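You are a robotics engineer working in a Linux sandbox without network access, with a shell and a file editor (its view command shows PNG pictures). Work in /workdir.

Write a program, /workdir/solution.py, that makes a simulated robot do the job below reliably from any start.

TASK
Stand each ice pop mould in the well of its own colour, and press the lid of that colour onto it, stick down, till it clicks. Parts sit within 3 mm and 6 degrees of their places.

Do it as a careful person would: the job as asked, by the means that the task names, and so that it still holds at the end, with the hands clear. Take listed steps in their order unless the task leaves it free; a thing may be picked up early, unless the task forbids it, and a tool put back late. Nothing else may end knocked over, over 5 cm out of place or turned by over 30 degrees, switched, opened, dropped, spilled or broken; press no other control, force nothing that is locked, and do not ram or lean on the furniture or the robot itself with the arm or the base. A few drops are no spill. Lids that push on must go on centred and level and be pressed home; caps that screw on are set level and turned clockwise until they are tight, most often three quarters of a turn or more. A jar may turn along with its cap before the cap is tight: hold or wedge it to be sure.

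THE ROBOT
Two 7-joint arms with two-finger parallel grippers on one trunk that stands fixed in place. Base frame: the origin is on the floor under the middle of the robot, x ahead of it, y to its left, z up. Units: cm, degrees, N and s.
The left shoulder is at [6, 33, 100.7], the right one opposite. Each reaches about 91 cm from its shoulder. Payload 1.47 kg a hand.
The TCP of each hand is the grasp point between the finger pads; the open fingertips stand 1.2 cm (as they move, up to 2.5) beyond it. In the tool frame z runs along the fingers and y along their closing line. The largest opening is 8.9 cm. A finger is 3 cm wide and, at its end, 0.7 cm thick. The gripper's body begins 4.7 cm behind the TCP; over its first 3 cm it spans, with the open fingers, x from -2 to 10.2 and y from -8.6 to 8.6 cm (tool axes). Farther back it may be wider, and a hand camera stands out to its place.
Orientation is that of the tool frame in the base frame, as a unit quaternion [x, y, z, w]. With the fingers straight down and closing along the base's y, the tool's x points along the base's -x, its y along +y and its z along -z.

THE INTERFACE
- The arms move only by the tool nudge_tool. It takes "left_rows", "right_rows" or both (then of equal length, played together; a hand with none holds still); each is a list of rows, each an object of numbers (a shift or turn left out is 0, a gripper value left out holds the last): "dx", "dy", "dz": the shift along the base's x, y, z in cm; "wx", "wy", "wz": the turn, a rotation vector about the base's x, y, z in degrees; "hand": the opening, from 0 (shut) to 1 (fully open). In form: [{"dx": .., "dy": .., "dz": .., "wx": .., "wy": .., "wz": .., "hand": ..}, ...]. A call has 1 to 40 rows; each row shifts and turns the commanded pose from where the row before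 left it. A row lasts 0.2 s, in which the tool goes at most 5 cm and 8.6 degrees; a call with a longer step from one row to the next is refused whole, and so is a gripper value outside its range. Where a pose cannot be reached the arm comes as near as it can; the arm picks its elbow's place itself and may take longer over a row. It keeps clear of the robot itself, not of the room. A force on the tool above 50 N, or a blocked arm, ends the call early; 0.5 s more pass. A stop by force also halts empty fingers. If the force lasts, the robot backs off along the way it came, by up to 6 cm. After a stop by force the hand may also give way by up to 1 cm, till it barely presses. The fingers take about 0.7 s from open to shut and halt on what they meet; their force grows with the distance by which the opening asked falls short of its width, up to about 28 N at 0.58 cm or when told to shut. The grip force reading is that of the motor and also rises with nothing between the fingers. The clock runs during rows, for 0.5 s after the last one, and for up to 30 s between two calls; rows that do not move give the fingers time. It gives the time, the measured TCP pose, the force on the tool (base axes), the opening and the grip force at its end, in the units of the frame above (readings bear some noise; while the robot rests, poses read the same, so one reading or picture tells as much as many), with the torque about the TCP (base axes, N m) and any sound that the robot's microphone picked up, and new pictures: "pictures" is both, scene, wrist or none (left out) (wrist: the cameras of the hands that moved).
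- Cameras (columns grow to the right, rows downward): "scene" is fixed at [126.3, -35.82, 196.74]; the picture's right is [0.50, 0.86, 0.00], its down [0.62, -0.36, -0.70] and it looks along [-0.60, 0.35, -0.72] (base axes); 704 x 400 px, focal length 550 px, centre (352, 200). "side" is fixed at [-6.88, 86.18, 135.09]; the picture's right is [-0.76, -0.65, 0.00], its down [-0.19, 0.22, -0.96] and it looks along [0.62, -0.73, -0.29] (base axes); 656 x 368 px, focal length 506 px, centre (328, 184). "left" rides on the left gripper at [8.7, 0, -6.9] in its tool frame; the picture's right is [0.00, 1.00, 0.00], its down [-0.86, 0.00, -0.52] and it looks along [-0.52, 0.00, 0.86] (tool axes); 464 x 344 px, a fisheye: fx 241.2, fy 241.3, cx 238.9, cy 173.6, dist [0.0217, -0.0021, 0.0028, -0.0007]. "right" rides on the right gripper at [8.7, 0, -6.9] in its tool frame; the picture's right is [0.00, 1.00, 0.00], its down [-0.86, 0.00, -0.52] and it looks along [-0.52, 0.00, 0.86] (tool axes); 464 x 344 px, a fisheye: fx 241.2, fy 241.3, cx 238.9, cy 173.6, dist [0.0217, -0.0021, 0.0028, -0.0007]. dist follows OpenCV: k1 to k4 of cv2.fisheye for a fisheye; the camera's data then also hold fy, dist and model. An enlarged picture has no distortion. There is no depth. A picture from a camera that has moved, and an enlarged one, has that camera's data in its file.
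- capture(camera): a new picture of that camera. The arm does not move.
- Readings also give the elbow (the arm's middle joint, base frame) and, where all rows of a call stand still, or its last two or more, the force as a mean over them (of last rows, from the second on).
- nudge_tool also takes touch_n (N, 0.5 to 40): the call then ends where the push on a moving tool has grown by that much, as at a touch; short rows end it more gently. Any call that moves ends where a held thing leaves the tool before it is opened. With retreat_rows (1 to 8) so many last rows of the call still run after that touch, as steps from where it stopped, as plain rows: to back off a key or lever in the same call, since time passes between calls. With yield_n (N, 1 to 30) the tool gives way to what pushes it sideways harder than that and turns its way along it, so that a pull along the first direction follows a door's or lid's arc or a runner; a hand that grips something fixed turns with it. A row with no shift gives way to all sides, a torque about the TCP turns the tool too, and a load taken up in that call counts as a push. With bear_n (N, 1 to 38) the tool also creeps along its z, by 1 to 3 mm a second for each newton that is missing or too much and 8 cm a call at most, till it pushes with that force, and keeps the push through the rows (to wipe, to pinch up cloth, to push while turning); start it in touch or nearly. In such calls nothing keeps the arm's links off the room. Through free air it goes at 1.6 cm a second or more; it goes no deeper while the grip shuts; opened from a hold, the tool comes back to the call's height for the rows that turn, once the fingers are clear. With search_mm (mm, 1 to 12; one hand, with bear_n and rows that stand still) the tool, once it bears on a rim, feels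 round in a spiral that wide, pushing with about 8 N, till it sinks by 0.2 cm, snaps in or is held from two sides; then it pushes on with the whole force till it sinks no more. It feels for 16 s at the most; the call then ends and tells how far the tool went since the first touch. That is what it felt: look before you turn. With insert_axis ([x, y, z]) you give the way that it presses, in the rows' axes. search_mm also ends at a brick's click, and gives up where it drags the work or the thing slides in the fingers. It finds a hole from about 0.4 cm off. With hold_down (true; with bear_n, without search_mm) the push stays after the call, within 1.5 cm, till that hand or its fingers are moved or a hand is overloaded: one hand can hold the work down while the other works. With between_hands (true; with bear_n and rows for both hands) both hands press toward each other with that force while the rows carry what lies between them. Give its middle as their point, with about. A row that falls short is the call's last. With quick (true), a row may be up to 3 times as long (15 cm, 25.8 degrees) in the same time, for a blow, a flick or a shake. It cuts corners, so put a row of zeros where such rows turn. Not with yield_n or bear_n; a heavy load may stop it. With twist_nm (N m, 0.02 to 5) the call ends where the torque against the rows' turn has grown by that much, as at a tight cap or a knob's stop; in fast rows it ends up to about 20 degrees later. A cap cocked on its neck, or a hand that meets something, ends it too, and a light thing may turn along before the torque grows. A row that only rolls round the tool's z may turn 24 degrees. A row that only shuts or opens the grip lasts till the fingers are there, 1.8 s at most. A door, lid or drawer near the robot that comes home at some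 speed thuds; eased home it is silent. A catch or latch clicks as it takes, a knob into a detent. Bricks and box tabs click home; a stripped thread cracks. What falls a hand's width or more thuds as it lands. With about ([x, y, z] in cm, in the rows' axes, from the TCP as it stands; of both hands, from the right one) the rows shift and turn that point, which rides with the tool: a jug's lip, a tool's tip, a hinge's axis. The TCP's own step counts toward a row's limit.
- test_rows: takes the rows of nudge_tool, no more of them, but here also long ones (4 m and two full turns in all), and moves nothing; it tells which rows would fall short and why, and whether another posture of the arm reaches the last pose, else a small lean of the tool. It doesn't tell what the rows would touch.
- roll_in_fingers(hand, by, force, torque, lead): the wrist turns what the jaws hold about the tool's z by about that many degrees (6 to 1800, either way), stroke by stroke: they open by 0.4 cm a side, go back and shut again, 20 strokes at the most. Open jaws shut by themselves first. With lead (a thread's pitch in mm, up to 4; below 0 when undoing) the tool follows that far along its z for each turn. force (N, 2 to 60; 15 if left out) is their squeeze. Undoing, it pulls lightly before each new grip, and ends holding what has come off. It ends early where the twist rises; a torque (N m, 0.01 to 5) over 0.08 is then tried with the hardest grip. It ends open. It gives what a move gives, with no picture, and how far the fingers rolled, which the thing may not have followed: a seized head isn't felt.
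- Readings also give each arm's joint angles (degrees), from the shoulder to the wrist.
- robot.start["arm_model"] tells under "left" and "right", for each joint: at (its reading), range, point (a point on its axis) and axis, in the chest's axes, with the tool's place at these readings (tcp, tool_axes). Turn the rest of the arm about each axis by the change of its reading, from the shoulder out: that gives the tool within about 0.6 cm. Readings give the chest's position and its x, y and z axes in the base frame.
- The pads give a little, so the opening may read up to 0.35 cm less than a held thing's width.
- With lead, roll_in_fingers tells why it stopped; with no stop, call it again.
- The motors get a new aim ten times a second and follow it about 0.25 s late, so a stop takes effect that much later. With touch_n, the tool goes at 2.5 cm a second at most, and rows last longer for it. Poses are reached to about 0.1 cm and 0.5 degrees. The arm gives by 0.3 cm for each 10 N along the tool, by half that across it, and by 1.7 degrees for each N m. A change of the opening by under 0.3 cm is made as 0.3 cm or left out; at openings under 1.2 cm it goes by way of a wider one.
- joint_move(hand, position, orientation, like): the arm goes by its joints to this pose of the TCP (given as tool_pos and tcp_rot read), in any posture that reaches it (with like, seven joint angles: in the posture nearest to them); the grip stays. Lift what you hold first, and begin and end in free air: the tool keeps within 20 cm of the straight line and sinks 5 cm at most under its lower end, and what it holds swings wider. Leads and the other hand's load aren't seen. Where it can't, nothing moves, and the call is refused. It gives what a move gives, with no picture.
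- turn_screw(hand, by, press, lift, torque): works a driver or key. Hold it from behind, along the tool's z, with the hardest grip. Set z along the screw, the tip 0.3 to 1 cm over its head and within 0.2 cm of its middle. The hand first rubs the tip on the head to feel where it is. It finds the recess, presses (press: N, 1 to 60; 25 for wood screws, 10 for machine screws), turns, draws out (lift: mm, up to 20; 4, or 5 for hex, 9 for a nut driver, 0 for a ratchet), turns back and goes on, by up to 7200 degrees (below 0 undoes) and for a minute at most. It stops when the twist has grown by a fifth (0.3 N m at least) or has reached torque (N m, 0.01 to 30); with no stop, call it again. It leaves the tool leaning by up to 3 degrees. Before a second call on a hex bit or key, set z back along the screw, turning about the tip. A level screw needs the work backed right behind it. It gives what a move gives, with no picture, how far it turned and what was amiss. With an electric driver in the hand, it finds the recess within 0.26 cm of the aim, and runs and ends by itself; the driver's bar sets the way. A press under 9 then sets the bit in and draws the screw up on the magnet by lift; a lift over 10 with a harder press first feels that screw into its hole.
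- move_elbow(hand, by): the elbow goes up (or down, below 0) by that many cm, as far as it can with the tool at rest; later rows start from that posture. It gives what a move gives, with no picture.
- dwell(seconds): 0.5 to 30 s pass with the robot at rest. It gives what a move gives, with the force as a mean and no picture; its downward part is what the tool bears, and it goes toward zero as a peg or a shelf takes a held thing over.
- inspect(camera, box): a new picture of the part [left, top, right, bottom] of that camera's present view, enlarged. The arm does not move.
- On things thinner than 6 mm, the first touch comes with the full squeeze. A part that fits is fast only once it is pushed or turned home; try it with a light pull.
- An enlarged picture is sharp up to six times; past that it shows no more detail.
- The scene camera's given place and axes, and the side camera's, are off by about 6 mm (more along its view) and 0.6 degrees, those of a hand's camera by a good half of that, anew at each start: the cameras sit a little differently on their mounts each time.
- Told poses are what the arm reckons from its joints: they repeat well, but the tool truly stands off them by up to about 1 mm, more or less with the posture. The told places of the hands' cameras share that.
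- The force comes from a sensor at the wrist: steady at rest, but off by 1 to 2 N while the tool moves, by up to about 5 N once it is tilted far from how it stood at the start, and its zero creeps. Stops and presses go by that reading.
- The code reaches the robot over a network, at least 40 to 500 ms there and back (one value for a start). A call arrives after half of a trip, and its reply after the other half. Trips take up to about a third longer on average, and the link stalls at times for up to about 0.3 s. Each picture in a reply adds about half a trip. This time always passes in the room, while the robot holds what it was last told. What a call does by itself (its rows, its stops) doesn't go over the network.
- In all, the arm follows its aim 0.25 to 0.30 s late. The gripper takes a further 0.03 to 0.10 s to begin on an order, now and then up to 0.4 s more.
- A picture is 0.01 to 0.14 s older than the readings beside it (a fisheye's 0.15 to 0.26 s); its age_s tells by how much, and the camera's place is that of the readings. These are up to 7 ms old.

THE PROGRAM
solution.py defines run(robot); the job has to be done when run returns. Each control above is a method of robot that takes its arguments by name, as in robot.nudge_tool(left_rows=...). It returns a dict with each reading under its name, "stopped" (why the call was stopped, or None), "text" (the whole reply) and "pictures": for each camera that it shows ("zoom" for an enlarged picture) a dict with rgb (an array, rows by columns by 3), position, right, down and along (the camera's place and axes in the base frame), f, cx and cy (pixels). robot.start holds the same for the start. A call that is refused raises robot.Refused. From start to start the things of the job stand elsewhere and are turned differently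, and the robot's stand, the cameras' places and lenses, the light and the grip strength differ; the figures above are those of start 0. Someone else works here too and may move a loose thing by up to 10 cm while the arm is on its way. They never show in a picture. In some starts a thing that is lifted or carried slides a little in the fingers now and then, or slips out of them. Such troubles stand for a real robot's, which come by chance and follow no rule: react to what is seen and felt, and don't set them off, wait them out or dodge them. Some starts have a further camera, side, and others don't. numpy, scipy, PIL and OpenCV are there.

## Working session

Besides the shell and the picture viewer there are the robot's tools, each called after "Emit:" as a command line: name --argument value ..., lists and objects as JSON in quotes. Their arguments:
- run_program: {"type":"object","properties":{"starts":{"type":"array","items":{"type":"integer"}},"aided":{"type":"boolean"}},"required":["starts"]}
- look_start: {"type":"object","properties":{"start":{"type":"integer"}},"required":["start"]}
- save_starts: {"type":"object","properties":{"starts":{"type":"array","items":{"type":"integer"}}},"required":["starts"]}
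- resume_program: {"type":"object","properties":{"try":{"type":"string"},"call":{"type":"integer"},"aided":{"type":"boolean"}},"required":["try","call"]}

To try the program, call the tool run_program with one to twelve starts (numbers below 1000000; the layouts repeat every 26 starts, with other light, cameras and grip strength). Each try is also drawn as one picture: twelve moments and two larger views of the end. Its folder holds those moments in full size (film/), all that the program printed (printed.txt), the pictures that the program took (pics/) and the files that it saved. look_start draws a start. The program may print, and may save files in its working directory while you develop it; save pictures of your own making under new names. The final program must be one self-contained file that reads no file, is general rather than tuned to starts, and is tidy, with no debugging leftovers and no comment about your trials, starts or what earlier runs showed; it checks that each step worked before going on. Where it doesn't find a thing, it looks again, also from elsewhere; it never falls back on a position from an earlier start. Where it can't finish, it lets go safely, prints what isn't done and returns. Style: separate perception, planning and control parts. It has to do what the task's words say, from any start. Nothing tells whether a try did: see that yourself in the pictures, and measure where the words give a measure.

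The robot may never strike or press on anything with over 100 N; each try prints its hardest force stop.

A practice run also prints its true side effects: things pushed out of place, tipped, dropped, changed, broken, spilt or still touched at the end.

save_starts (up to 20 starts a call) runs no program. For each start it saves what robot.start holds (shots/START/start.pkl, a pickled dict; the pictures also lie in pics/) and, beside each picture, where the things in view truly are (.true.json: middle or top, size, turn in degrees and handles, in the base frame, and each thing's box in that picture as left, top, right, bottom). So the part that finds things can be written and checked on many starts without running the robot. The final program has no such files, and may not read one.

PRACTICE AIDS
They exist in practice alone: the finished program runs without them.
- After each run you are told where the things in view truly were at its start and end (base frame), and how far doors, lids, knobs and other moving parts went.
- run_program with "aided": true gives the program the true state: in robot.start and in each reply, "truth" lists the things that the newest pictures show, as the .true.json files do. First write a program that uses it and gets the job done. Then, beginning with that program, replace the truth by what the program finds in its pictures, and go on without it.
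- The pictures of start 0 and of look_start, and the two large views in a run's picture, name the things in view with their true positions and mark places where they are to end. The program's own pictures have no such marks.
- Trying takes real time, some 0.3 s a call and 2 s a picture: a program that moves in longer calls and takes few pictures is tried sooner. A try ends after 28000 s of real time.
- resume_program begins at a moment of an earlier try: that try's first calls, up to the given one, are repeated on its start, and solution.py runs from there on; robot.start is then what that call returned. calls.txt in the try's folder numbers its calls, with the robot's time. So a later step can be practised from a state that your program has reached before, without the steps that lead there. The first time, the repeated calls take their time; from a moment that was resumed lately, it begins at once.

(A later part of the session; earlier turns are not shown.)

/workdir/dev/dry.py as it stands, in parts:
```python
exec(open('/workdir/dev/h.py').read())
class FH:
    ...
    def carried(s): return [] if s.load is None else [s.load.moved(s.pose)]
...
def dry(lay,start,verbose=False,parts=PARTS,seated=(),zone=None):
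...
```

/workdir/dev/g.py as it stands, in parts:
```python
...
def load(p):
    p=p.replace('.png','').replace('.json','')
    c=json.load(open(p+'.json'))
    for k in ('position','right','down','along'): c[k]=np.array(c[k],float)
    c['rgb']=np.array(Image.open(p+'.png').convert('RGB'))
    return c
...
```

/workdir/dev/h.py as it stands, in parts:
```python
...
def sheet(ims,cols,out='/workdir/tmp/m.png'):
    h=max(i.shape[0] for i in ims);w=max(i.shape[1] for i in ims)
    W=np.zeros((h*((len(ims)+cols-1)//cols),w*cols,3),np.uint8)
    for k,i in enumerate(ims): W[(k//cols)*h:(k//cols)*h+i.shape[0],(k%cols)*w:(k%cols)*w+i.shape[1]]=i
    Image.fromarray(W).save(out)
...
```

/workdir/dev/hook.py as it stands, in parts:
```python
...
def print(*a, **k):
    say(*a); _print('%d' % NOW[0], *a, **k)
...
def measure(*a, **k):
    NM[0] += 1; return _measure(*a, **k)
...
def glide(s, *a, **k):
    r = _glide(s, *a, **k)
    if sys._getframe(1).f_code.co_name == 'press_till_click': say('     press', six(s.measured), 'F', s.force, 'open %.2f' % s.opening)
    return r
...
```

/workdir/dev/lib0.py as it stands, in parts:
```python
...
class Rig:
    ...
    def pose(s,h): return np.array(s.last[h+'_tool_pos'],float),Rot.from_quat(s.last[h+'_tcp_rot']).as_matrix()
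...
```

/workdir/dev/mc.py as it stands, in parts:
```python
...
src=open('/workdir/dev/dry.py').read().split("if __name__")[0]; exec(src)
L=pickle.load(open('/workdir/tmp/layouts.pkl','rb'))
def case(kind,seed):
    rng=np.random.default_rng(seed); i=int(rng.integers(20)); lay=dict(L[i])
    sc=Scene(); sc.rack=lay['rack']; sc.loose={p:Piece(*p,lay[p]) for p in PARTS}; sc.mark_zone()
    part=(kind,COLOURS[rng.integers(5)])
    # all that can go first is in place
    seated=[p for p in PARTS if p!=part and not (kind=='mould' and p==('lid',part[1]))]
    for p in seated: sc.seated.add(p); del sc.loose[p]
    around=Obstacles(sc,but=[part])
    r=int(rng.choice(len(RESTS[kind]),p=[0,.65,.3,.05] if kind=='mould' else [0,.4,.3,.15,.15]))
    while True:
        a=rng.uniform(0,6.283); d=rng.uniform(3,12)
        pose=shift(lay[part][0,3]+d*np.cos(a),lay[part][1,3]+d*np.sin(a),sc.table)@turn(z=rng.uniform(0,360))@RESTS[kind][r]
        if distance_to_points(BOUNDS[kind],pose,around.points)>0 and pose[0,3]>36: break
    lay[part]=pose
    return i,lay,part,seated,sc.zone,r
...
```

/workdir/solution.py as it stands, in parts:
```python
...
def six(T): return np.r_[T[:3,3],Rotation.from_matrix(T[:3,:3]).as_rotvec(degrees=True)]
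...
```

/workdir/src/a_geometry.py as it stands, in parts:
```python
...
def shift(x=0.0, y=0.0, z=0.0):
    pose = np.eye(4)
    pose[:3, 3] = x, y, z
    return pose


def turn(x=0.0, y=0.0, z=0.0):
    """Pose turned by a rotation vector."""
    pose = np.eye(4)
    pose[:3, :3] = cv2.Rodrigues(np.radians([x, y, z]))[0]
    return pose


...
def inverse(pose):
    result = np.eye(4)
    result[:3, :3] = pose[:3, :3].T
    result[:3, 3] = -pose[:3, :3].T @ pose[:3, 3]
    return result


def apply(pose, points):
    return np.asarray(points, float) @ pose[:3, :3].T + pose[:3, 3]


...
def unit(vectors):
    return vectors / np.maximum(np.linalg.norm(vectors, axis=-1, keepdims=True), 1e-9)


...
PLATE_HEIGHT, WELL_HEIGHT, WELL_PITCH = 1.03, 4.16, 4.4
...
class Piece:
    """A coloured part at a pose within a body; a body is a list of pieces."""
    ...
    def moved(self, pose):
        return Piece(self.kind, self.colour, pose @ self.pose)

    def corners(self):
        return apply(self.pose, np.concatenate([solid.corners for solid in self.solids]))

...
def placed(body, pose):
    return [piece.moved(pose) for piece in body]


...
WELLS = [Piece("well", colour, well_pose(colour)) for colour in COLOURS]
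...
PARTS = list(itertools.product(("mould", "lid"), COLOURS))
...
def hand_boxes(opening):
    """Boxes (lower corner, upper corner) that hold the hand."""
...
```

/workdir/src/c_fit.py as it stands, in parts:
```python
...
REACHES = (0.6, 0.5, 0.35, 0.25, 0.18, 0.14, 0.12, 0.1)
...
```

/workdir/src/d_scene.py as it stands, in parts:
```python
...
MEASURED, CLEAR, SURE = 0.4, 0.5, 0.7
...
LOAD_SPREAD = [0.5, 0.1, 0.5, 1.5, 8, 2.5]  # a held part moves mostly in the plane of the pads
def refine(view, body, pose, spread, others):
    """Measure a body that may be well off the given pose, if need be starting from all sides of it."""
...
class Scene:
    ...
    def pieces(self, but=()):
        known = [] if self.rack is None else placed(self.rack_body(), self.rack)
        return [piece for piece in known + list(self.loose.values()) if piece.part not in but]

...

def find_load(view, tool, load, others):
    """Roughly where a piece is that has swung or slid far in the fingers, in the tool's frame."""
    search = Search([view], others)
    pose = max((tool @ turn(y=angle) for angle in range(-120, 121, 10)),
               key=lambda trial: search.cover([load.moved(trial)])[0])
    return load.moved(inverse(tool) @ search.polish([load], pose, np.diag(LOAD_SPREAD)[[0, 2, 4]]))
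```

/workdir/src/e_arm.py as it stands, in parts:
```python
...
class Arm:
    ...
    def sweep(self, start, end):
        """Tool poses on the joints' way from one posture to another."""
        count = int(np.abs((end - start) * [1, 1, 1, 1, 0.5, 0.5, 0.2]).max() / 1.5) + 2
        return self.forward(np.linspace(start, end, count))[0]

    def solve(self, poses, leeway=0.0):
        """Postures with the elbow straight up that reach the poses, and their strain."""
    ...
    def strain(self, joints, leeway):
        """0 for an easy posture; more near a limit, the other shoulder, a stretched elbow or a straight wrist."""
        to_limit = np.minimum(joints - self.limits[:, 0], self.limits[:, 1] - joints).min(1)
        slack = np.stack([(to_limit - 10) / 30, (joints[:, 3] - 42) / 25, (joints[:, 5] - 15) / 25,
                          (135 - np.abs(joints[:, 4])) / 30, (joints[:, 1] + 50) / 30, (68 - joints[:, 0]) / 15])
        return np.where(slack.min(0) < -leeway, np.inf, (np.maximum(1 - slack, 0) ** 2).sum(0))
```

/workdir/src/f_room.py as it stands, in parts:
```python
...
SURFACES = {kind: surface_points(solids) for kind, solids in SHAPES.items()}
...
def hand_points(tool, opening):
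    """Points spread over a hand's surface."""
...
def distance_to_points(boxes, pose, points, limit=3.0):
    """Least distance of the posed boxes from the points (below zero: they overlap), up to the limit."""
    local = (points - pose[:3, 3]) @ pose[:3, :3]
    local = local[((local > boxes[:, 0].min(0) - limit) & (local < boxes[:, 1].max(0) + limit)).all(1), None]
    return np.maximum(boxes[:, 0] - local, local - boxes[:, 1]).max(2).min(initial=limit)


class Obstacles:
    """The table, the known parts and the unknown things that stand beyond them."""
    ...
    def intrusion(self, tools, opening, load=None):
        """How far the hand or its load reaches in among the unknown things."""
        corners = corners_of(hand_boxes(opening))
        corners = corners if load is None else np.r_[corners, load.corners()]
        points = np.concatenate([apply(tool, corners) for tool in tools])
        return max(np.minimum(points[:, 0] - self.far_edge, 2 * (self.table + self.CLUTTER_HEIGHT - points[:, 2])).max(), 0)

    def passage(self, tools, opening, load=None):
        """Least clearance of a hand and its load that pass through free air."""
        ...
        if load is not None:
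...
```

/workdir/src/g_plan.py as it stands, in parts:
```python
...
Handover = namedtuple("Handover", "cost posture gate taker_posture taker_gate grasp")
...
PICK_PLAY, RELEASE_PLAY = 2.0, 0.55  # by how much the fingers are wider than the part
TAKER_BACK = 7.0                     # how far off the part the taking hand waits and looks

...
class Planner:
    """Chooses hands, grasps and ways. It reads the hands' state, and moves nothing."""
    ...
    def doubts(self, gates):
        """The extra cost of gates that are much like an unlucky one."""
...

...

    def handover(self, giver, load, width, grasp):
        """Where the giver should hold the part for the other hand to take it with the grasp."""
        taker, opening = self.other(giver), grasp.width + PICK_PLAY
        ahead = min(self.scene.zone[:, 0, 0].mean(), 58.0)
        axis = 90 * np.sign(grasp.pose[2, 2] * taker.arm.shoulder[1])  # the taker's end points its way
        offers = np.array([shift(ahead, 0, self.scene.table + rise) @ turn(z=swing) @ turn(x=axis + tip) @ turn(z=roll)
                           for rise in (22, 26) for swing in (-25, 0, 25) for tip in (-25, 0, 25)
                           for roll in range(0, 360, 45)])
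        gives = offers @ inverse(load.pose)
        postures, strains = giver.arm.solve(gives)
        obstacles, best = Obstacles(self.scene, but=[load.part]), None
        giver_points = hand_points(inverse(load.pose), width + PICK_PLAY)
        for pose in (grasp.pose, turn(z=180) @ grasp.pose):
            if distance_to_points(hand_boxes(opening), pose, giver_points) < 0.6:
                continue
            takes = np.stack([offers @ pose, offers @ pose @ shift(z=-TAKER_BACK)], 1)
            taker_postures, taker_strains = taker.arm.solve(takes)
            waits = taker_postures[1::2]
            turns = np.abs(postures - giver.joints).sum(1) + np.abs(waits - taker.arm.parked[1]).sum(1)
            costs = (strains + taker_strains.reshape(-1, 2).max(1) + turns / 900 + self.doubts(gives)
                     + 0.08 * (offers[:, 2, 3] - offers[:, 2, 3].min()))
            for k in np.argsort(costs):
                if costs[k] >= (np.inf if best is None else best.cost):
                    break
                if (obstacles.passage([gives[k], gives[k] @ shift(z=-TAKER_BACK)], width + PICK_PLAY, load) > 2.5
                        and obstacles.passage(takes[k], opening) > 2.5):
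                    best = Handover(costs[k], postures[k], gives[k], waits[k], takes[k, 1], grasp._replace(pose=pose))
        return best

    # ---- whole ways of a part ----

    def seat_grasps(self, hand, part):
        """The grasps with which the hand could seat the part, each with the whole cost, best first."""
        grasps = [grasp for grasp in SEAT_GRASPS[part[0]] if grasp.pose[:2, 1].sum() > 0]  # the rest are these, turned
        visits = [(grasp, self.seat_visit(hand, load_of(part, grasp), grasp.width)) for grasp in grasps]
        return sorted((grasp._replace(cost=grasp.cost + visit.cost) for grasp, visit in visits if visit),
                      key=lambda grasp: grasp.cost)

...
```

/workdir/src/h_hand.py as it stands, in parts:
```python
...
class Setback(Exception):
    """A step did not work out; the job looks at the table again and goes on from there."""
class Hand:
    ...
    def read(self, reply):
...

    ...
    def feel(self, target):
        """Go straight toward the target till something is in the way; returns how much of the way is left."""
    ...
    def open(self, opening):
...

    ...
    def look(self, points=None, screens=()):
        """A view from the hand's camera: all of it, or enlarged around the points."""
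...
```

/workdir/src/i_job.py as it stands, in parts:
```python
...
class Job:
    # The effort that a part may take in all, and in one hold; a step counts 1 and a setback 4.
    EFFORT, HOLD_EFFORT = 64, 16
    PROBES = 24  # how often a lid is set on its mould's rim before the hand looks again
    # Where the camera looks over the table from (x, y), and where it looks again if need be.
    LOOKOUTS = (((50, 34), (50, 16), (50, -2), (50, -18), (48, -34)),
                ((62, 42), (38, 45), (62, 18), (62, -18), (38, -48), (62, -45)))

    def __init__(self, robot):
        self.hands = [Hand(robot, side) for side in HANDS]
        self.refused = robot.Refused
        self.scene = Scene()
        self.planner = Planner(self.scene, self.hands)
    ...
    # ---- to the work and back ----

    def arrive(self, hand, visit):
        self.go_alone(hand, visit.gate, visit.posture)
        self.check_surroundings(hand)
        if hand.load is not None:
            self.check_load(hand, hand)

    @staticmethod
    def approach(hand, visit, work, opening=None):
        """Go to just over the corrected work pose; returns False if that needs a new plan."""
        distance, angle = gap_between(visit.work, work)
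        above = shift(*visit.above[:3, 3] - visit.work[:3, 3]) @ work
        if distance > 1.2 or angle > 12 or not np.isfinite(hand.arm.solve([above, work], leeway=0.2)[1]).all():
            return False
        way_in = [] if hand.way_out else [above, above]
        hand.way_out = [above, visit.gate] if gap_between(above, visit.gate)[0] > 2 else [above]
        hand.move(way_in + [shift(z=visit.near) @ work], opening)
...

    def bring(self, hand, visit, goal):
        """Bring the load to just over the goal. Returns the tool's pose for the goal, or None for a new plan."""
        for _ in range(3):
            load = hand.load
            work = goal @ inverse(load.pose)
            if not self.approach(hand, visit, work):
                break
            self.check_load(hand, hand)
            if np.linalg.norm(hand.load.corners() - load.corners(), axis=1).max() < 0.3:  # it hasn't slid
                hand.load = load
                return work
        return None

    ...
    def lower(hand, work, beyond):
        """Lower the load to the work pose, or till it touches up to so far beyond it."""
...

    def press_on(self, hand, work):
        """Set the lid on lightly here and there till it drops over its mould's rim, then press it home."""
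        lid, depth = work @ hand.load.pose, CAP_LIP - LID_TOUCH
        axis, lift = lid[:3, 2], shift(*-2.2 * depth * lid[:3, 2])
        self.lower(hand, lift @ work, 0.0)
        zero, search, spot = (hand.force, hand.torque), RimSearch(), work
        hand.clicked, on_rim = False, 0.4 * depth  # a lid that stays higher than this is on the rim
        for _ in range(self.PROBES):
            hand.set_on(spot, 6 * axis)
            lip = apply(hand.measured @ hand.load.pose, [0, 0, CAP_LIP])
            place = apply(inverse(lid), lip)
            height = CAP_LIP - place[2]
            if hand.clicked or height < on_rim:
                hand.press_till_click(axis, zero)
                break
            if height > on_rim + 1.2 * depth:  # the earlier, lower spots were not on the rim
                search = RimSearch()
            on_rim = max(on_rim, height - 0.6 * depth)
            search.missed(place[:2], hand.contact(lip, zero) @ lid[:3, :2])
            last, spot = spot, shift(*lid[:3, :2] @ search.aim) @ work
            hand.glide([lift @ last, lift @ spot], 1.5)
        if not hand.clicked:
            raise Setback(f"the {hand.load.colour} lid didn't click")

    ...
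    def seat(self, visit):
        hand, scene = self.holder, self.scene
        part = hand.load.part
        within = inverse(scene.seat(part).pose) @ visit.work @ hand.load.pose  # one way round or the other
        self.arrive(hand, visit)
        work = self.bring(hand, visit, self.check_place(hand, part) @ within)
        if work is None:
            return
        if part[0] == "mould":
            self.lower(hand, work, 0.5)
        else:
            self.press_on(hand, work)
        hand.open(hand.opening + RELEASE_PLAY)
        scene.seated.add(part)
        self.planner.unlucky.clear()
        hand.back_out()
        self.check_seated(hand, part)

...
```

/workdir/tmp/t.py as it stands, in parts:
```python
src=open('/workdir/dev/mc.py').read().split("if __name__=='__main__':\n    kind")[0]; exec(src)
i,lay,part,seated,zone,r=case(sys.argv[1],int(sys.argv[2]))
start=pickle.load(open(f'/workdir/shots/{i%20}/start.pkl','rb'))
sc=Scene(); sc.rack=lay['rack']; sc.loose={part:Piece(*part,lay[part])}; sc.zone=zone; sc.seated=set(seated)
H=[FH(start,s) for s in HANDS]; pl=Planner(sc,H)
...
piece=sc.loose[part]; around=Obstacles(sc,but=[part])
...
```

```bash
cd /workdir; python - <<'EOF'
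s=open('dev/mc.py').read()
s=s.replace("if p!=part and not (kind=='mould' and p==('lid',part[1]))]","if p!=part and not (kind=='mould' and p[0]=='lid')]")
open('dev/mc.py','w').write(s)
s=open('tmp/t.py').read()
s=s.replace("sc.loose={part:Piece(*part,lay[part])}","sc.loose={p:Piece(*p,lay[p]) for p in PARTS if p not in seated}")
open('tmp/t.py','w').write(s)
EOF
export OMP_NUM_THREADS=1; (timeout 560 python dev/mc.py mould 0 50 > tmp/a.txt 2>&1 &) ; timeout 560 python dev/mc.py mould 50 50 > tmp/b.txt 2>&1; sleep 10; cat tmp/a.txt tmp/b.txt
```

```text
0 17 rest 1 [76. 18.] dir -157 7s my: Le18>e 0(0.1)
1 9 rest 3 [65. 43.] dir 22 5s mg: Ls15>s~ 28(0.8)
2 16 rest 1 [60. -6.] dir 126 7s mb: Le18>!NOROUTEe~ 0(0.1)
3 16 rest 1 [ 62. -25.] dir -56 5s mp: Re22>e~ 28(0.1)
4 14 rest 1 [53.  8.] dir 129 6s mr: Le2>e 0(0.1)
5 13 rest 2 [46. 36.] dir -71 7s mr: Ls22>e 0(0.1)
6 8 rest 1 [60. 20.] dir -95 6s mg: Le22>e 15(0.2)
7 18 rest 2 [49. 32.] dir 18 6s my: Ls18>s~ 15(0.9)
8 14 rest 3 [51. 26.] dir -137 5s mb: Ls0>e~ 0(0.2)
9 8 rest 1 [48. 19.] dir 168 4s mr: Le22>e 0(0.2)
10 15 rest 1 [42.  9.] dir 95 6s mr: Re18>e 15(0.2)
11 2 rest 1 [71. 39.] dir -37 2s mp: Le22>e~ 40(0.6)
12 12 rest 2 [68. 19.] dir 36 5s mb: Ls22>e~ 0(0.1)
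13 17 rest 2 [70. -5.] dir -62 4s mr: Ls22>e~ 0(0.1)
14 3 rest 1 [60. 31.] dir 141 3s mr: Le2~>~e 28(0.2)
15 18 rest 2 [46. 39.] dir 116 5s my: Ls22>e 15(0.1)
16 10 rest 1 [73. 23.] dir 134 6s mg: Le18~>~e 15(0.1)
17 14 rest 1 [44.  6.] dir -13 5s mr: Le2>~e~ 0(0.1)
18 17 rest 2 [56. 27.] dir -101 6s mb: Ls22>e 0(0.1)
19 11 rest 2 [57.  8.] dir 22 4s mg: Ls22>e~ 15(0.1)
20 17 rest 1 [62. 29.] dir 57 5s mb: Le2>e~ 0(0.2)
21 6 rest 1 [47. 21.] dir 137 6s my: Le2>e 0(0.2)
22 15 rest 1 [67. 22.] dir 75 7s mb: Le22>e~ 0(0.2)
23 0 rest 1 [54. 37.] dir 145 6s my: Le22>e 15(0.2)
24 7 rest 1 [ 65. -25.] dir 166 14s mb: !NONE
25 10 rest 1 [46. 21.] dir -89 5s mp: Le2>e~ 28(0.2)
26 17 rest 1 [ 74. -18.] dir -157 5s mg: Re18~>~e 15(0.5)
27 0 rest 1 [55. 38.] dir -115 5s my: Le22>e 15(0.2)
28 13 rest 2 [52. 34.] dir -72 7s mr: Ls22>e 0(0.1)
29 18 rest 1 [43. 28.] dir -43 6s mp: Le2>e~ 0(0.2)
30 2 rest 1 [63. 35.] dir -168 3s mb: Le2>e 28(0.3)
31 10 rest 1 [55. 12.] dir 154 6s mr: Le18>~e~ 0(0.1)
32 17 rest 1 [61. 14.] dir 157 6s mp: Le2>e 15(0.3)
33 17 rest 1 [ 68. -15.] dir -3 6s mg: Re2>e~ 15(0.5)
34 1 rest 2 [ 44. -38.] dir 84 7s mp: Rs22>e 0(0.1)
35 2 rest 1 [66. 26.] dir -55 3s mb: Le2>e~ 28(0.4)
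36 7 rest 1 [61. 11.] dir 156 6s mp: Le18>~e~ 0(0.1)
37 3 rest 2 [72. 27.] dir 25 5s my: Ls22>e~ 28(0.2)
38 4 rest 1 [80. -4.] dir 89 5s mg: !NONE
39 19 rest 1 [75. 33.] dir 119 4s mg: Le18>~e 15(0.4)
40 11 rest 2 [ 63. -25.] dir 15 4s my: !NONE
41 13 rest 2 [59. 44.] dir -144 7s mr: Ls2>e 0(0.1)
42 1 rest 1 [ 62. -30.] dir -167 4s my: Re2>e 15(0.2)
43 10 rest 1 [68. 31.] dir 121 6s my: Le18>~e~ 0(0.1)
44 13 rest 1 [59. 21.] dir -32 3s mp: Le2>e~ 28(0.4)
45 18 rest 1 [46.  6.] dir 94 9s mg: Re22>e 0(0.1)
46 10 rest 1 [57. 26.] dir -114 5s mr: Le2>e 0(0.1)
47 1 rest 2 [ 49. -28.] dir -102 7s my: Rs18~>s~ 15(1.4)
48 2 rest 1 [46. 30.] dir 145 4s mb: Le2>~e~ 28(0.3)
49 0 rest 1 [57. 26.] dir 146 7s mb: Le2>e 0(0.1)
bad 4
50 15 rest 2 [45. 25.] dir -5 6s my: Ls2>~s~ 0(0.8)
51 7 rest 1 [61.  9.] dir -167 6s mr: Le18>e 0(0.3)
52 19 rest 1 [61. 13.] dir 108 5s my: Le2>e~ 15(0.1)
53 15 rest 2 [42. 31.] dir -52 5s mp: Ls2>s~ 15(0.8)
54 6 rest 1 [76. 10.] dir -59 6s mb: Le22>e 15(0.3)
55 19 rest 2 [65. 34.] dir 87 5s mr: Ls22>e~ 15(0.2)
56 7 rest 1 [73. 10.] dir 106 5s my: Le18>~e~ 0(0.1)
57 1 rest 1 [ 41. -28.] dir -104 6s my: Re2>~e 15(0.1)
58 10 rest 2 [51. 27.] dir -146 5s mb: Ls22>e 15(0.1)
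59 15 rest 2 [42.  0.] dir -100 7s mg: Ls2>s 0(0.8)
60 3 rest 1 [67. 28.] dir -139 6s mb: Le18>~e 15(0.1)
61 8 rest 2 [84. 20.] dir -109 3s mb: !NONE
62 8 rest 2 [65. 18.] dir 160 3s my: Ls18>~s~ 15(0.7)
63 9 rest 3 [61. 42.] dir -18 4s mg: Ls0>s~ 28(0.8)
64 10 rest 1 [64. 20.] dir -141 5s mr: Le2>e 0(0.1)
65 3 rest 1 [62. 37.] dir -111 6s mp: Le2>e 0(0.1)
66 18 rest 2 [73. 23.] dir 80 4s mr: !NONE
67 15 rest 1 [35. -3.] dir 125 5s mg: Re22>e 15(0.2)
68 9 rest 2 [54. 27.] dir -99 5s mg: Ls22>e 28(0.3)
69 1 rest 1 [61.  8.] dir 82 6s mg: Re22>e~ 15(0.1)
70 12 rest 2 [61. 25.] dir 177 5s mb: Ls2>e~ 0(0.1)
71 19 rest 1 [63. 13.] dir -16 3s mb: Le2>e~ 28(0.4)
72 19 rest 1 [64. 33.] dir 168 3s mr: Le2>e 15(0.1)
73 16 rest 1 [60. 16.] dir -11 6s mg: Le22>e~ 0(0.1)
74 3 rest 1 [59. 33.] dir 113 4s mr: Le22>e~ 28(0.2)
75 13 rest 1 [63. 15.] dir -114 6s mb: Le2>e 28(0.3)
76 11 rest 3 [50.  7.] dir -62 4s mr: Ls0>e 28(0.1)
77 1 rest 1 [ 49. -31.] dir 40 6s my: Re22>e 15(0.2)
78 14 rest 2 [61.  5.] dir 166 8s mg: Ls18>!NOROUTEs~ 0(0.7)
79 2 rest 1 [54. 36.] dir -59 5s mr: Le22>e 15(0.1)
80 18 rest 1 [56. 39.] dir 121 6s my: Le22>e 15(0.3)
81 1 rest 1 [62. 11.] dir 70 7s mg: Re22>e~ 15(0.1)
82 14 rest 2 [52. 20.] dir 57 6s mr: Rs22>e~ 0(0.1)
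83 14 rest 1 [51. 12.] dir 33 6s mb: Le2>~e~ 0(0.1)
84 13 rest 2 [59.  7.] dir 12 7s my: Ls22>e~ 15(0.1)
85 14 rest 1 [37. 11.] dir -133 5s mp: Le2>e~ 0(0.1)
86 19 rest 1 [59. 10.] dir 43 5s my: Le22>e~ 15(0.1)
87 12 rest 2 [62.  7.] dir 64 7s mg: Ls22>e~ 15(0.2)
88 10 rest 2 [48. 14.] dir 148 5s mb: Ls22>e 15(0.1)
89 17 rest 2 [ 64. -18.] dir 88 13s mg: !NONE
90 13 rest 2 [61. 22.] dir 161 3s mb: Ls2>e~ 28(0.2)
91 14 rest 2 [58. 11.] dir -149 7s mb: Ls18>!NOROUTEs~ 0(0.7)
92 8 rest 1 [61. 28.] dir -76 4s my: Le22>e 15(0.2)
93 19 rest 1 [57. 31.] dir 149 4s mr: Le22>e 15(0.1)
94 0 rest 2 [63. 17.] dir 29 7s mb: Ls2>s 0(0.7)
95 8 rest 2 [66. 22.] dir 58 5s mg: Ls22>e~ 15(0.1)
96 16 rest 2 [ 58. -13.] dir -104 7s my: Rs2>e 0(0.1)
97 2 rest 1 [45. 23.] dir -25 4s my: Le2>e~ 15(0.2)
98 6 rest 2 [71. 27.] dir -59 4s mr: Ls22>e 0(0.2)
99 19 rest 1 [59. 27.] dir 131 4s mg: Le2>~e~ 15(0.4)
bad 5
```

```bash
cd /workdir; cat > tmp/t2.py <<'EOF'
src=open('/workdir/dev/mc.py').read().split("if __name__=='__main__':\n    kind")[0]; exec(src)
_r=Planner.route
def route(s,hand,pose,posture):
    r=_r(s,hand,pose,posture)
    if r is None:
        other=s.other(hand)
        print('NOROUTE',hand.side,hand.joints,posture,six(pose),'other',six(other.pose),other.pose[:3,2],other.pose[:3,0])
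        ex=np.concatenate([hand_points(other.pose, other.opening)] + [apply(piece.pose, SURFACES[piece.kind]) for piece in other.carried()])
        o=Obstacles(s.scene,extra=ex); o0=Obstacles(s.scene)
        T=hand.arm.sweep(hand.joints,posture)
        print(np.array([o.passage([t],hand.opening,hand.load) for t in T]),np.array([o0.passage([t],hand.opening,hand.load) for t in T]),T[:,2,3],o.intrusion(T,hand.opening))
    return r
Planner.route=route
for seed in map(int,sys.argv[2:]):
    i,lay,part,seated,zone,r=case(sys.argv[1],seed)
    print(dry(lay,pickle.load(open(f'/workdir/shots/{i%20}/start.pkl','rb')),parts=[part],seated=seated,zone=zone))
EOF
export OMP_NUM_THREADS=1; timeout 200 python tmp/t2.py mould 2 78; for s in 24 40 66 89; do timeout 100 python tmp/t.py mould $s | cut -c1-250; done
```

```text
NOROUTE left [ 35.4   41.89   0.    30.     5.03 125.54 128.43] [-22. -12.   0.  88.   0. 100.   0.] [  42.8    47.89  122.17 -175.84  -34.22   -6.13] other [ 50.84  -7.46 115.48 -87.26  87.26  55.59] [ 0.    0.91 -0.42] [-0.   -0.42 -0.91]
[-0.59 -0.24  0.71  1.92  3.    3.    3.    3.    3.    3.    3.    3.    3.    3.    3.    3.    3.    3.    3.    3.    3.    3.    3.    3.    3.    3.    3.    3.
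  3.    3.    3.    3.    3.    3.    3.    3.    3.    3.    3.    3.  ] [3. 3. 3. 3. 3. 3. 3. 3. 3. 3. 3. 3. 3. 3. 3. 3. 3. 3. 3. 3. 3. 3. 3. 3. 3. 3. 3. 3. 3. 3. 3. 3. 3. 3. 3. 3. 3. 3. 3. 3.] [111.29 111.79 112.28 112.76 113.24 113.7  114.16 114.6  115.03 115.46 115.87 116.27 116.66 117.04 117.41 117.76 118.1  118.43 118.75 119.05 119.34 119.62 119.88 120.13
 120.37 120.59 120.8  120.99 121.17 121.34 121.49 121.62 121.74 121.85 121.94 122.01 122.08 122.12 122.15 122.17] 0
(False, ['mb: Le18>!NOROUTEe~ 0(0.1)'])
NOROUTE left [ 35.33  42.53   0.    30.     4.97 124.51 128.25] [-22. -12.   0.  88.   0. 100.   0.] [  42.8    47.89  122.16 -175.84  -34.22   -6.13] other [ 51.48  -7.46 115.48 -87.26  87.26  55.59] [ 0.    0.91 -0.42] [-0.   -0.42 -0.91]
[-0.71 -0.29  0.31  1.36  2.69  3.    3.    3.    3.    3.    3.    3.    3.    3.    3.    3.    3.    3.    3.    3.    3.    3.    3.    3.    3.    3.    3.    3.
  3.    3.    3.    3.    3.    3.    3.    3.    3.    3.    3.    3.  ] [3. 3. 3. 3. 3. 3. 3. 3. 3. 3. 3. 3. 3. 3. 3. 3. 3. 3. 3. 3. 3. 3. 3. 3. 3. 3. 3. 3. 3. 3. 3. 3. 3. 3. 3. 3. 3. 3. 3. 3.] [110.68 111.2  111.72 112.22 112.72 113.2  113.68 114.14 114.6  115.04 115.47 115.89 116.3  116.7  117.08 117.46 117.82 118.16 118.5  118.81 119.12 119.41 119.69 119.96
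 120.21 120.44 120.66 120.87 121.06 121.24 121.4  121.54 121.68 121.79 121.89 121.98 122.05 122.1  122.14 122.16] 0
(False, ['mg: Ls18>!NOROUTEs~ 0(0.7)'])
7 ('mould', 'blue') 1 [ 69.38 -25.74  91.1   60.99 -77.53 -80.29] [ 56.   -12.5   90.     0.     0.   -11.01] [[74.0, 4.0], [74.0, 5.0], [74.0, 5.0], [74.0, 5.0], [74.0, 6.0], [73.0, 6.0], [64.0, 13.0], [64.0, 13.0], [56.0, 17.0], [56.0, 17.0], [55.0
[[(np.float64(1.17), 2.76, array([-0.47,  0.  , -0.88])), (np.float64(1.28), 2.76, array([ 0.47,  0.  , -0.88])), (np.float64(1.55), 2.76, array([-0.64,  0.  , -0.77])), (np.float64(1.64), 2.76, array([ 0.64,  0.  , -0.77]))], [(np.float64(0.6), 4.56
11 ('mould', 'yellow') 2 [  58.98  -26.46   92.   -116.93  -15.64 -121.09] [ 64.13 -13.53  90.     0.     0.   -42.08] [[75.0, 7.0], [75.0, 8.0], [75.0, 8.0], [75.0, 8.0], [64.0, 20.0], [64.0, 20.0], [64.0, 20.0], [63.0, 20.0], [63.0, 21.0], [63.0, 2
[[(np.float64(1.49), 2.76, array([-0.47,  0.  , -0.88])), (np.float64(1.9), 2.76, array([-0.64,  0.  , -0.77]))], [(np.float64(0.72), 4.56, array([ 0.  ,  0.26, -0.97])), (np.float64(1.14), 4.56, array([ 0.  ,  0.47, -0.88])), (np.float64(1.19), 4.56
18 ('mould', 'red') 2 [ 72.52  19.04  92.   -74.89 -62.96 -77.55] [54.5   3.5  90.    0.    0.    5.59] [[68.0, 19.0], [68.0, 19.0], [68.0, 20.0], [68.0, 20.0], [68.0, 20.0], [57.0, 32.0], [56.0, 32.0], [49.0, 38.0], [49.0, 39.0], [49.0, 39.0], [49.0
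[[(np.float64(0.6), 4.56, array([-0., -0., -1.])), (np.float64(0.67), 2.76, array([ 0.,  0., -1.])), (np.float64(0.73), 4.56, array([-0.  , -0.26, -0.97])), (np.float64(0.75), 4.56, array([ 0.  ,  0.26, -0.97]))], [(np.float64(0.99), 2.76, array([-0.
17 ('mould', 'green') 2 [ 63.94 -21.94  92.   -69.16 -66.93 -71.61] [  56.74   -8.75   90.     -0.     -0.   -178.03] [[75.0, 18.0], [75.0, 18.0], [75.0, 18.0], [74.0, 18.0], [74.0, 19.0], [74.0, 19.0], [74.0, 19.0], [57.0, 25.0], [57.0, 25.0], [57.0
[[(np.float64(1.04), 2.76, array([-0.26,  0.  , -0.97])), (np.float64(1.08), 4.56, array([ 0.  ,  0.26, -0.97])), (np.float64(1.15), 2.76, array([-0.47,  0.  , -0.88])), (np.float64(1.15), 2.76, array([ 0.26,  0.  , -0.97]))], [(np.float64(0.61), 4.5
```

```bash
cd /workdir; python - <<'EOF'
exec(open('dev/h.py').read())
L=pickle.load(open('tmp/layouts.pkl','rb'))
print(len(L))
ims=[]
for i in range(20):
    lay=L[i]; im=np.full((300,400,3),235,np.uint8)
    px=lambda P: np.round(np.c_[200-P[:,1]*3.6, 300-(P[:,0]-25)*3.6]).astype(np.int32)
    col={'pink':(255,130,200),'blue':(40,80,255),'green':(0,170,0),'yellow':(220,200,0),'red':(220,0,0)}
    for w in placed(WELLS,lay['rack']): cv2.polylines(im,[px(apply(w.pose,w.solids[0].upper))],True,col[w.colour],1)
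    for p in PARTS:
        P=Piece(*p,lay[p]); q=px(apply(P.pose,P.solids[0].upper))
        cv2.fillPoly(im,[q],col[p[1]])
        if p[0]=='lid': cv2.polylines(im,[q],True,(0,0,0),2)
    cv2.putText(im,str(i),(5,20),0,.7,(0,0,0),2); cv2.rectangle(im,(0,0),(399,299),(0,0,0),1)
    ims.append(im)
sheet(ims,5)
EOF
```

```text
20
```

View /workdir/tmp/m.png

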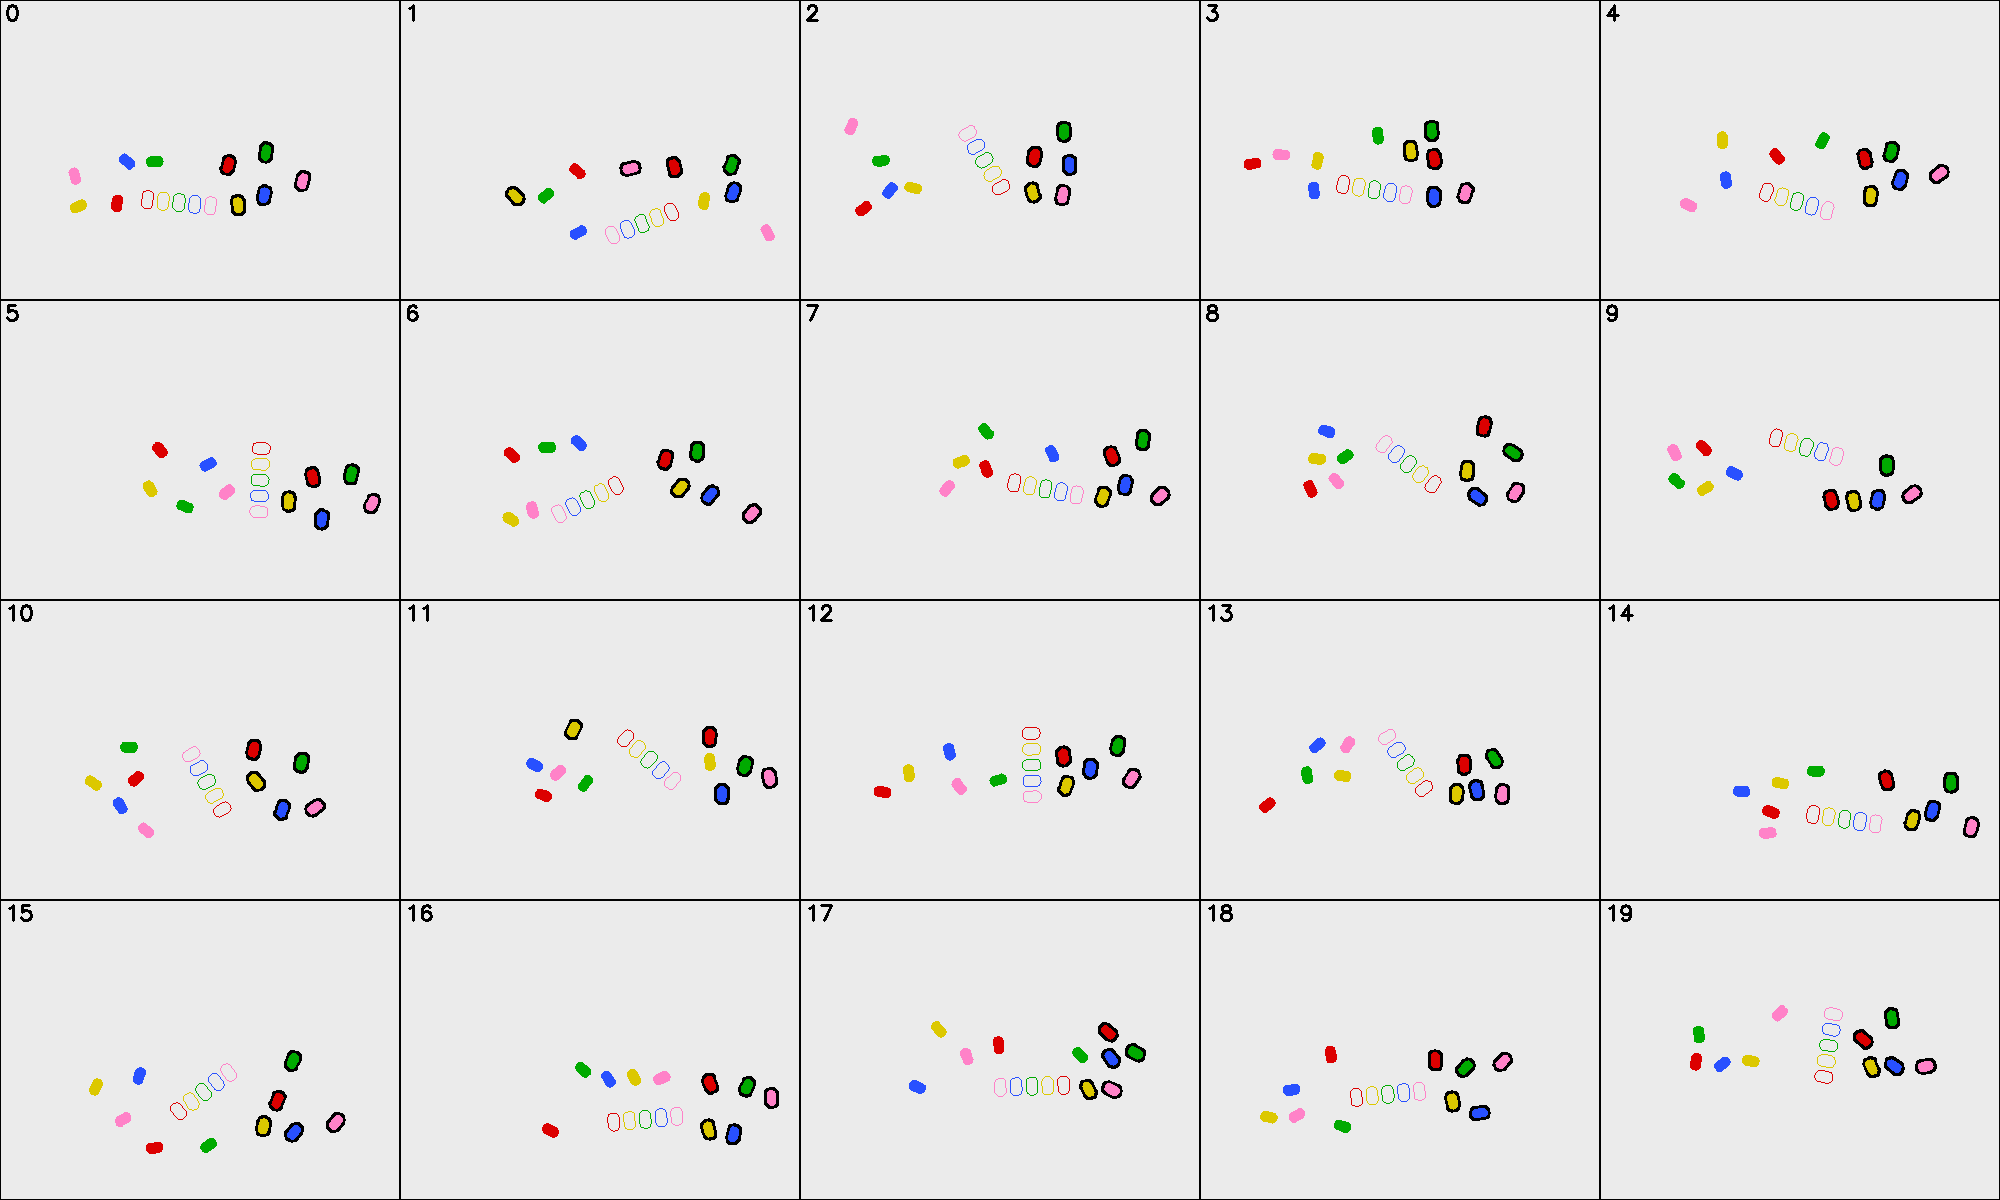

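```bash
cd /workdir; python - <<'EOF'
def sub(f,a,b,n=1):
    s=open(f).read(); assert s.count(a)>=1,(f,a); open(f,'w').write(s.replace(a,b) if n==0 else s.replace(a,b,n))
g='src/g_plan.py'
s=open(g).read()
a=s.index('    def handover(self'); b=s.index('    # ---- whole ways')
s=s[:a]+'''    def handover(self, giver, load, width, grasp):
        """Where the giver should hold the part for the other hand to take it with the grasp."""
        taker, opening = self.other(giver), grasp.width + PICK_PLAY
        give, back = inverse(load.pose), shift(z=-HANDOVER_BACK)
        giver_points = np.concatenate([hand_points(tool, width + PICK_PLAY) for tool in (give, give @ back)])
        takes = [take for take in (grasp.pose, turn(z=180) @ grasp.pose)
                 if min(distance_to_points(hand_boxes(opening), take, giver_points),
                        distance_to_points(hand_boxes(opening), take @ back, giver_points) - 1.0) > 0.6]
        if not takes:
            return None
        ahead = min(self.scene.zone[:, 0, 0].mean(), 58.0)
        axis = 90 * np.sign(grasp.pose[2, 2] * taker.arm.shoulder[1])  # the taker's end points its way
        offers = np.array([shift(ahead, 0, self.scene.table + rise) @ turn(z=swing) @ turn(x=axis + tip) @ turn(z=roll)
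                           for rise in (22, 26) for swing in (-25, 0, 25) for tip in (-25, 0, 25)
                           for roll in range(0, 360, 45)])

        def ways(hand, tool):
            """For each offer the tool's poses at the part and off it, their postures and the strain."""
            poses = np.stack([offers @ tool, offers @ tool @ back], 1)
            postures, strains = hand.arm.solve(poses)
            return poses, postures.reshape(-1, 2, 7), strains.reshape(-1, 2).max(1)

        gives, postures, strains = ways(giver, give)
        obstacles, best = Obstacles(self.scene, but=[load.part]), None
        for take in takes:
            poses, waits, taker_strains = ways(taker, take)
            turns = np.abs(postures[:, 0] - giver.joints).sum(1) + np.abs(waits[:, 1] - taker.arm.parked[1]).sum(1)
            costs = (strains + taker_strains + turns / 900 + self.doubts(gives[:, 0])
                     + 0.08 * (offers[:, 2, 3] - offers[:, 2, 3].min()))
            for k in np.argsort(costs):
                if costs[k] >= (np.inf if best is None else best.cost):
                    break
                if min(obstacles.passage(gives[k], width + PICK_PLAY, load), obstacles.passage(poses[k], opening)) > 2.5:
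                    best = Handover(costs[k], postures[k, 0], gives[k, 0], waits[k, 1], poses[k, 1], grasp._replace(pose=take))
        return best

'''+s[b:]
s=s.replace('TAKER_BACK = 7.0                     # how far off the part the taking hand waits and looks','HANDOVER_BACK = 7.0                  # how far off the part the taker waits and looks, and the giver draws back')
open(g,'w').write(s)
j='src/i_job.py'
sub(j,'TAKER_BACK','HANDOVER_BACK',0)
s=open(j).read()
a=s.index('    def bring(self'); b=s.index('    @staticmethod\n    def take')
s=s[:a]+'''    def bring(self, hand, visit, goal):
        """Bring the load to just over the goal. Returns the tool's pose for the goal, or None for a new plan."""
        work = goal @ inverse(hand.load.pose)
        if not self.approach(hand, visit, work):
            return None
        view = hand.look(hand.carried()[0].corners())
        return None if has_slid(view, hand.pose, hand.load, self.scene.pieces()) else work

'''+s[b:]
s=s.replace('''    def press_on(self, hand, work):''','''    def stand_in(self, hand, work):
        """Lower the mould into its well; where it meets the well's rim, try a little to the sides."""
        across = np.r_[unit(work[:2, 1]), 0]
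        along = np.cross(across, [0, 0, 1])
        for x, y in self.NUDGES:
            spot = shift(*x * along + y * across) @ work
            if x or y:
                hand.glide([shift(z=0.6) @ hand.pose, shift(z=WELL_HEIGHT - PLATE_HEIGHT + 0.6) @ spot], 1.5)
            height = hand.feel(shift(z=-0.5) @ spot) - 0.5
            if height < 0.6:
                return
            if height > WELL_HEIGHT - PLATE_HEIGHT + 0.6:
                break
        raise Setback(f"the {hand.load.colour} mould met something {height:.1f} cm too high")

    def press_on(self, hand, work):''')
s=s.replace('''            self.lower(hand, work, 0.5)
''','''            self.stand_in(hand, work)
''')
s=s.replace('''    # Where the camera looks over''','''    NUDGES = ((0, 0), (0.3, 0), (-0.3, 0), (0, 0.25), (0, -0.25), (0.6, 0), (-0.6, 0))  # along and across the pads
    # Where the camera looks over''')
open(j,'w').write(s)
d='src/d_scene.py'
sub(d,'''def find_load(view''','''def has_slid(view, tool, load, others):
    """Whether the piece fits the view clearly better somewhere else in the fingers."""
    here = measure([view], [load], tool, [0.01] * 3 + [0.05] * 3, others, REACHES[-2:])[1]
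    if here > CLEAR:
        return False
    pose, share = refine(view, [load], tool, LOAD_SPREAD, others)
    return share > here + 0.2 and np.abs(load.moved(pose).corners() - load.moved(tool).corners()).max() > 0.3


def find_load(view''')
EOF
cat tmp/s9.py; grep -n "measure_load" runs/018_start10/printed.txt | head -30
```

```text
exec(open('/workdir/dev/h.py').read())
for run in sys.argv[1:]:
    R=[r for r in logof(run) if r['what']=='measure']; t=''
    for a,r in zip(R,R[1:]):
        if r['by']=='measure_load' and a['by'] in('measure_rack','measure_seated') and r['views'][0]['call']==a['views'][0]['call']+1:
            v=viewof(run,r['views'][0]); body=pcs(r['body']); O=pcs(r['others'])
            old=measure([v],body,r['pose'],[.01,.01,.01,.05,.05,.05],O,(0.12,))[1]
            mv=np.linalg.norm(body[0].moved(r['pose']).corners()-body[0].moved(r['result'][0]).corners(),axis=1).max()
            if mv>.22: t+=' %s%s p%d mv%.2f %.2f>%.2f |'%(body[0].kind[0],body[0].colour[0],r['views'][0]['call'],mv,old,r['result'][1])
    print(run[4:],t)
19: 107.9 c43     measure_load ('mould', 'pink') p18 [-0.04  0.   -0.06  0.29  0.21 -0.03] 0.82 n1 cpu 0.0
21: 114.1 c46     measure_load ('mould', 'pink') p20 [ 0.03 -0.   -0.02  0.04  0.18  0.13] 0.67 n7 cpu 0.3
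29: 142.1 c60     measure_load ('mould', 'blue') p25 [-0.08  0.    0.    0.27 -0.46  0.14] 0.87 n1 cpu 0.0
31: 147.2 c63     measure_load ('mould', 'blue') p27 [ 0.01 -0.   -0.01 -0.04 -0.01 -0.12] 0.76 n1 cpu 0.0
39: 175.1 c77     measure_load ('mould', 'green') p32 [-0.11  0.01  0.03  0.66 -0.57  1.  ] 0.65 n7 cpu 0.3
41: 181.4 c80     measure_load ('mould', 'green') p34 [-0.03 -0.    0.02  0.15 -0.5   0.36] 0.63 n7 cpu 0.3
53: 216.4 c96     measure_load ('mould', 'green') p41 [ 0.1  -0.01 -0.08 -0.5   0.84 -0.9 ] 0.71 n1 cpu 0.0
55: 222.1 c99     measure_load ('mould', 'green') p43 [-0.11  0.   -0.41  0.59 -0.49  0.93] 0.56 n7 cpu 0.4
56: 224.7 c101     measure_load ('mould', 'green') p44 [-0.04  0.    0.03  0.2  -0.36  0.32] 0.56 n7 cpu 0.3
68: 262.1 c117     measure_load ('mould', 'green') p51 [ 0.15  0.01 -0.11 -0.74  1.28 -0.79] 0.71 n1 cpu 0.1
70: 268.2 c120     measure_load ('mould', 'green') p53 [-0.17 -0.01  0.11  0.8  -1.5   0.96] 0.55 n7 cpu 0.3
71: 271.6 c122     measure_load ('mould', 'green') p54 [ 0.01  0.   -0.01  0.02 -0.    0.04] 0.51 n7 cpu 0.3
83: 327.5 c146     measure_load ('mould', 'green') p65 [ 0.05  0.01 -0.04 -0.3   0.38 -0.49] 0.53 n7 cpu 0.4
85: 333.2 c149     measure_load ('mould', 'green') p67 [-0.05 -0.01  0.03  0.27 -0.63  0.46] 0.57 n7 cpu 0.4
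102: 420.9 c185     measure_load ('mould', 'green') p80 [ 0.18 -0.   -0.7   0.02  1.25 -0.07] 0.82 n1 cpu 0.0
104: 426.1 c188     measure_load ('mould', 'green') p82 [ 0.02  0.   -0.01 -0.01  0.17  0.05] 0.80 n1 cpu 0.0
112: 452.2 c202     measure_load ('mould', 'yellow') p87 [ 0.01 -0.   -0.05 -0.62  0.04 -0.18] 0.81 n1 cpu 0.0
114: 457.6 c205     measure_load ('mould', 'yellow') p89 [-0.   -0.   -0.   -0.04  0.02  0.05] 0.81 n1 cpu 0.0
122: 482.2 c219     measure_load ('mould', 'red') p94 [-0.07 -0.   -0.01 -0.73 -0.59 -0.17] 0.77 n1 cpu 0.0
124: 487.9 c222     measure_load ('mould', 'red') p96 [ 0.02 -0.   -0.02  0.03  0.27  0.02] 0.76 n1 cpu 0.0
133: 524.3 c238     measure_load ('lid', 'pink') p100 [-0.02 -0.08 -0.12 -0.04  0.38 -0.35] 0.67 n7 cpu 0.7
137: 542.2 c247     measure_load ('lid', 'pink') p102 [-0.03 -0.    0.09  0.3   0.34  0.06] 0.55 n7 cpu 0.4
139: 547.0 c250     measure_load ('lid', 'pink') p104 [ 0.01  0.01 -0.    0.25 -0.06  0.08] 0.57 n7 cpu 0.4
162: 634.0 c287     measure_load ('lid', 'blue') p115 [ 0.   -0.12 -0.09  0.24 -0.41 -0.  ] 0.69 n7 cpu 0.7
166: 653.1 c296     measure_load ('lid', 'blue') p117 [-0.02 -0.01  0.01  0.32 -0.14 -0.03] 0.62 n7 cpu 0.5
168: 658.2 c299     measure_load ('lid', 'blue') p119 [ 0.02  0.01 -0.01  0.53 -0.04  0.35] 0.72 n1 cpu 0.1
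181: 700.7 c318     measure_load ('lid', 'green') p123 [-0.16 -0.04 -0.16 -0.03  4.11  0.05] 0.76 n1 cpu 0.1
185: 718.9 c327     measure_load ('lid', 'green') p125 [-0.09 -0.01  0.   -0.02  0.41 -0.29] 0.62 n7 cpu 0.6
187: 724.0 c330     measure_load ('lid', 'green') p127 [ 0.    0.01  0.    0.13 -0.15  0.06] 0.71 n1 cpu 0.1
202: 774.6 c352     measure_load ('lid', 'yellow') p131 [ 0.06 -0.03 -0.25  0.01  0.21 -0.1 ] 0.64 n7 cpu 0.7
```

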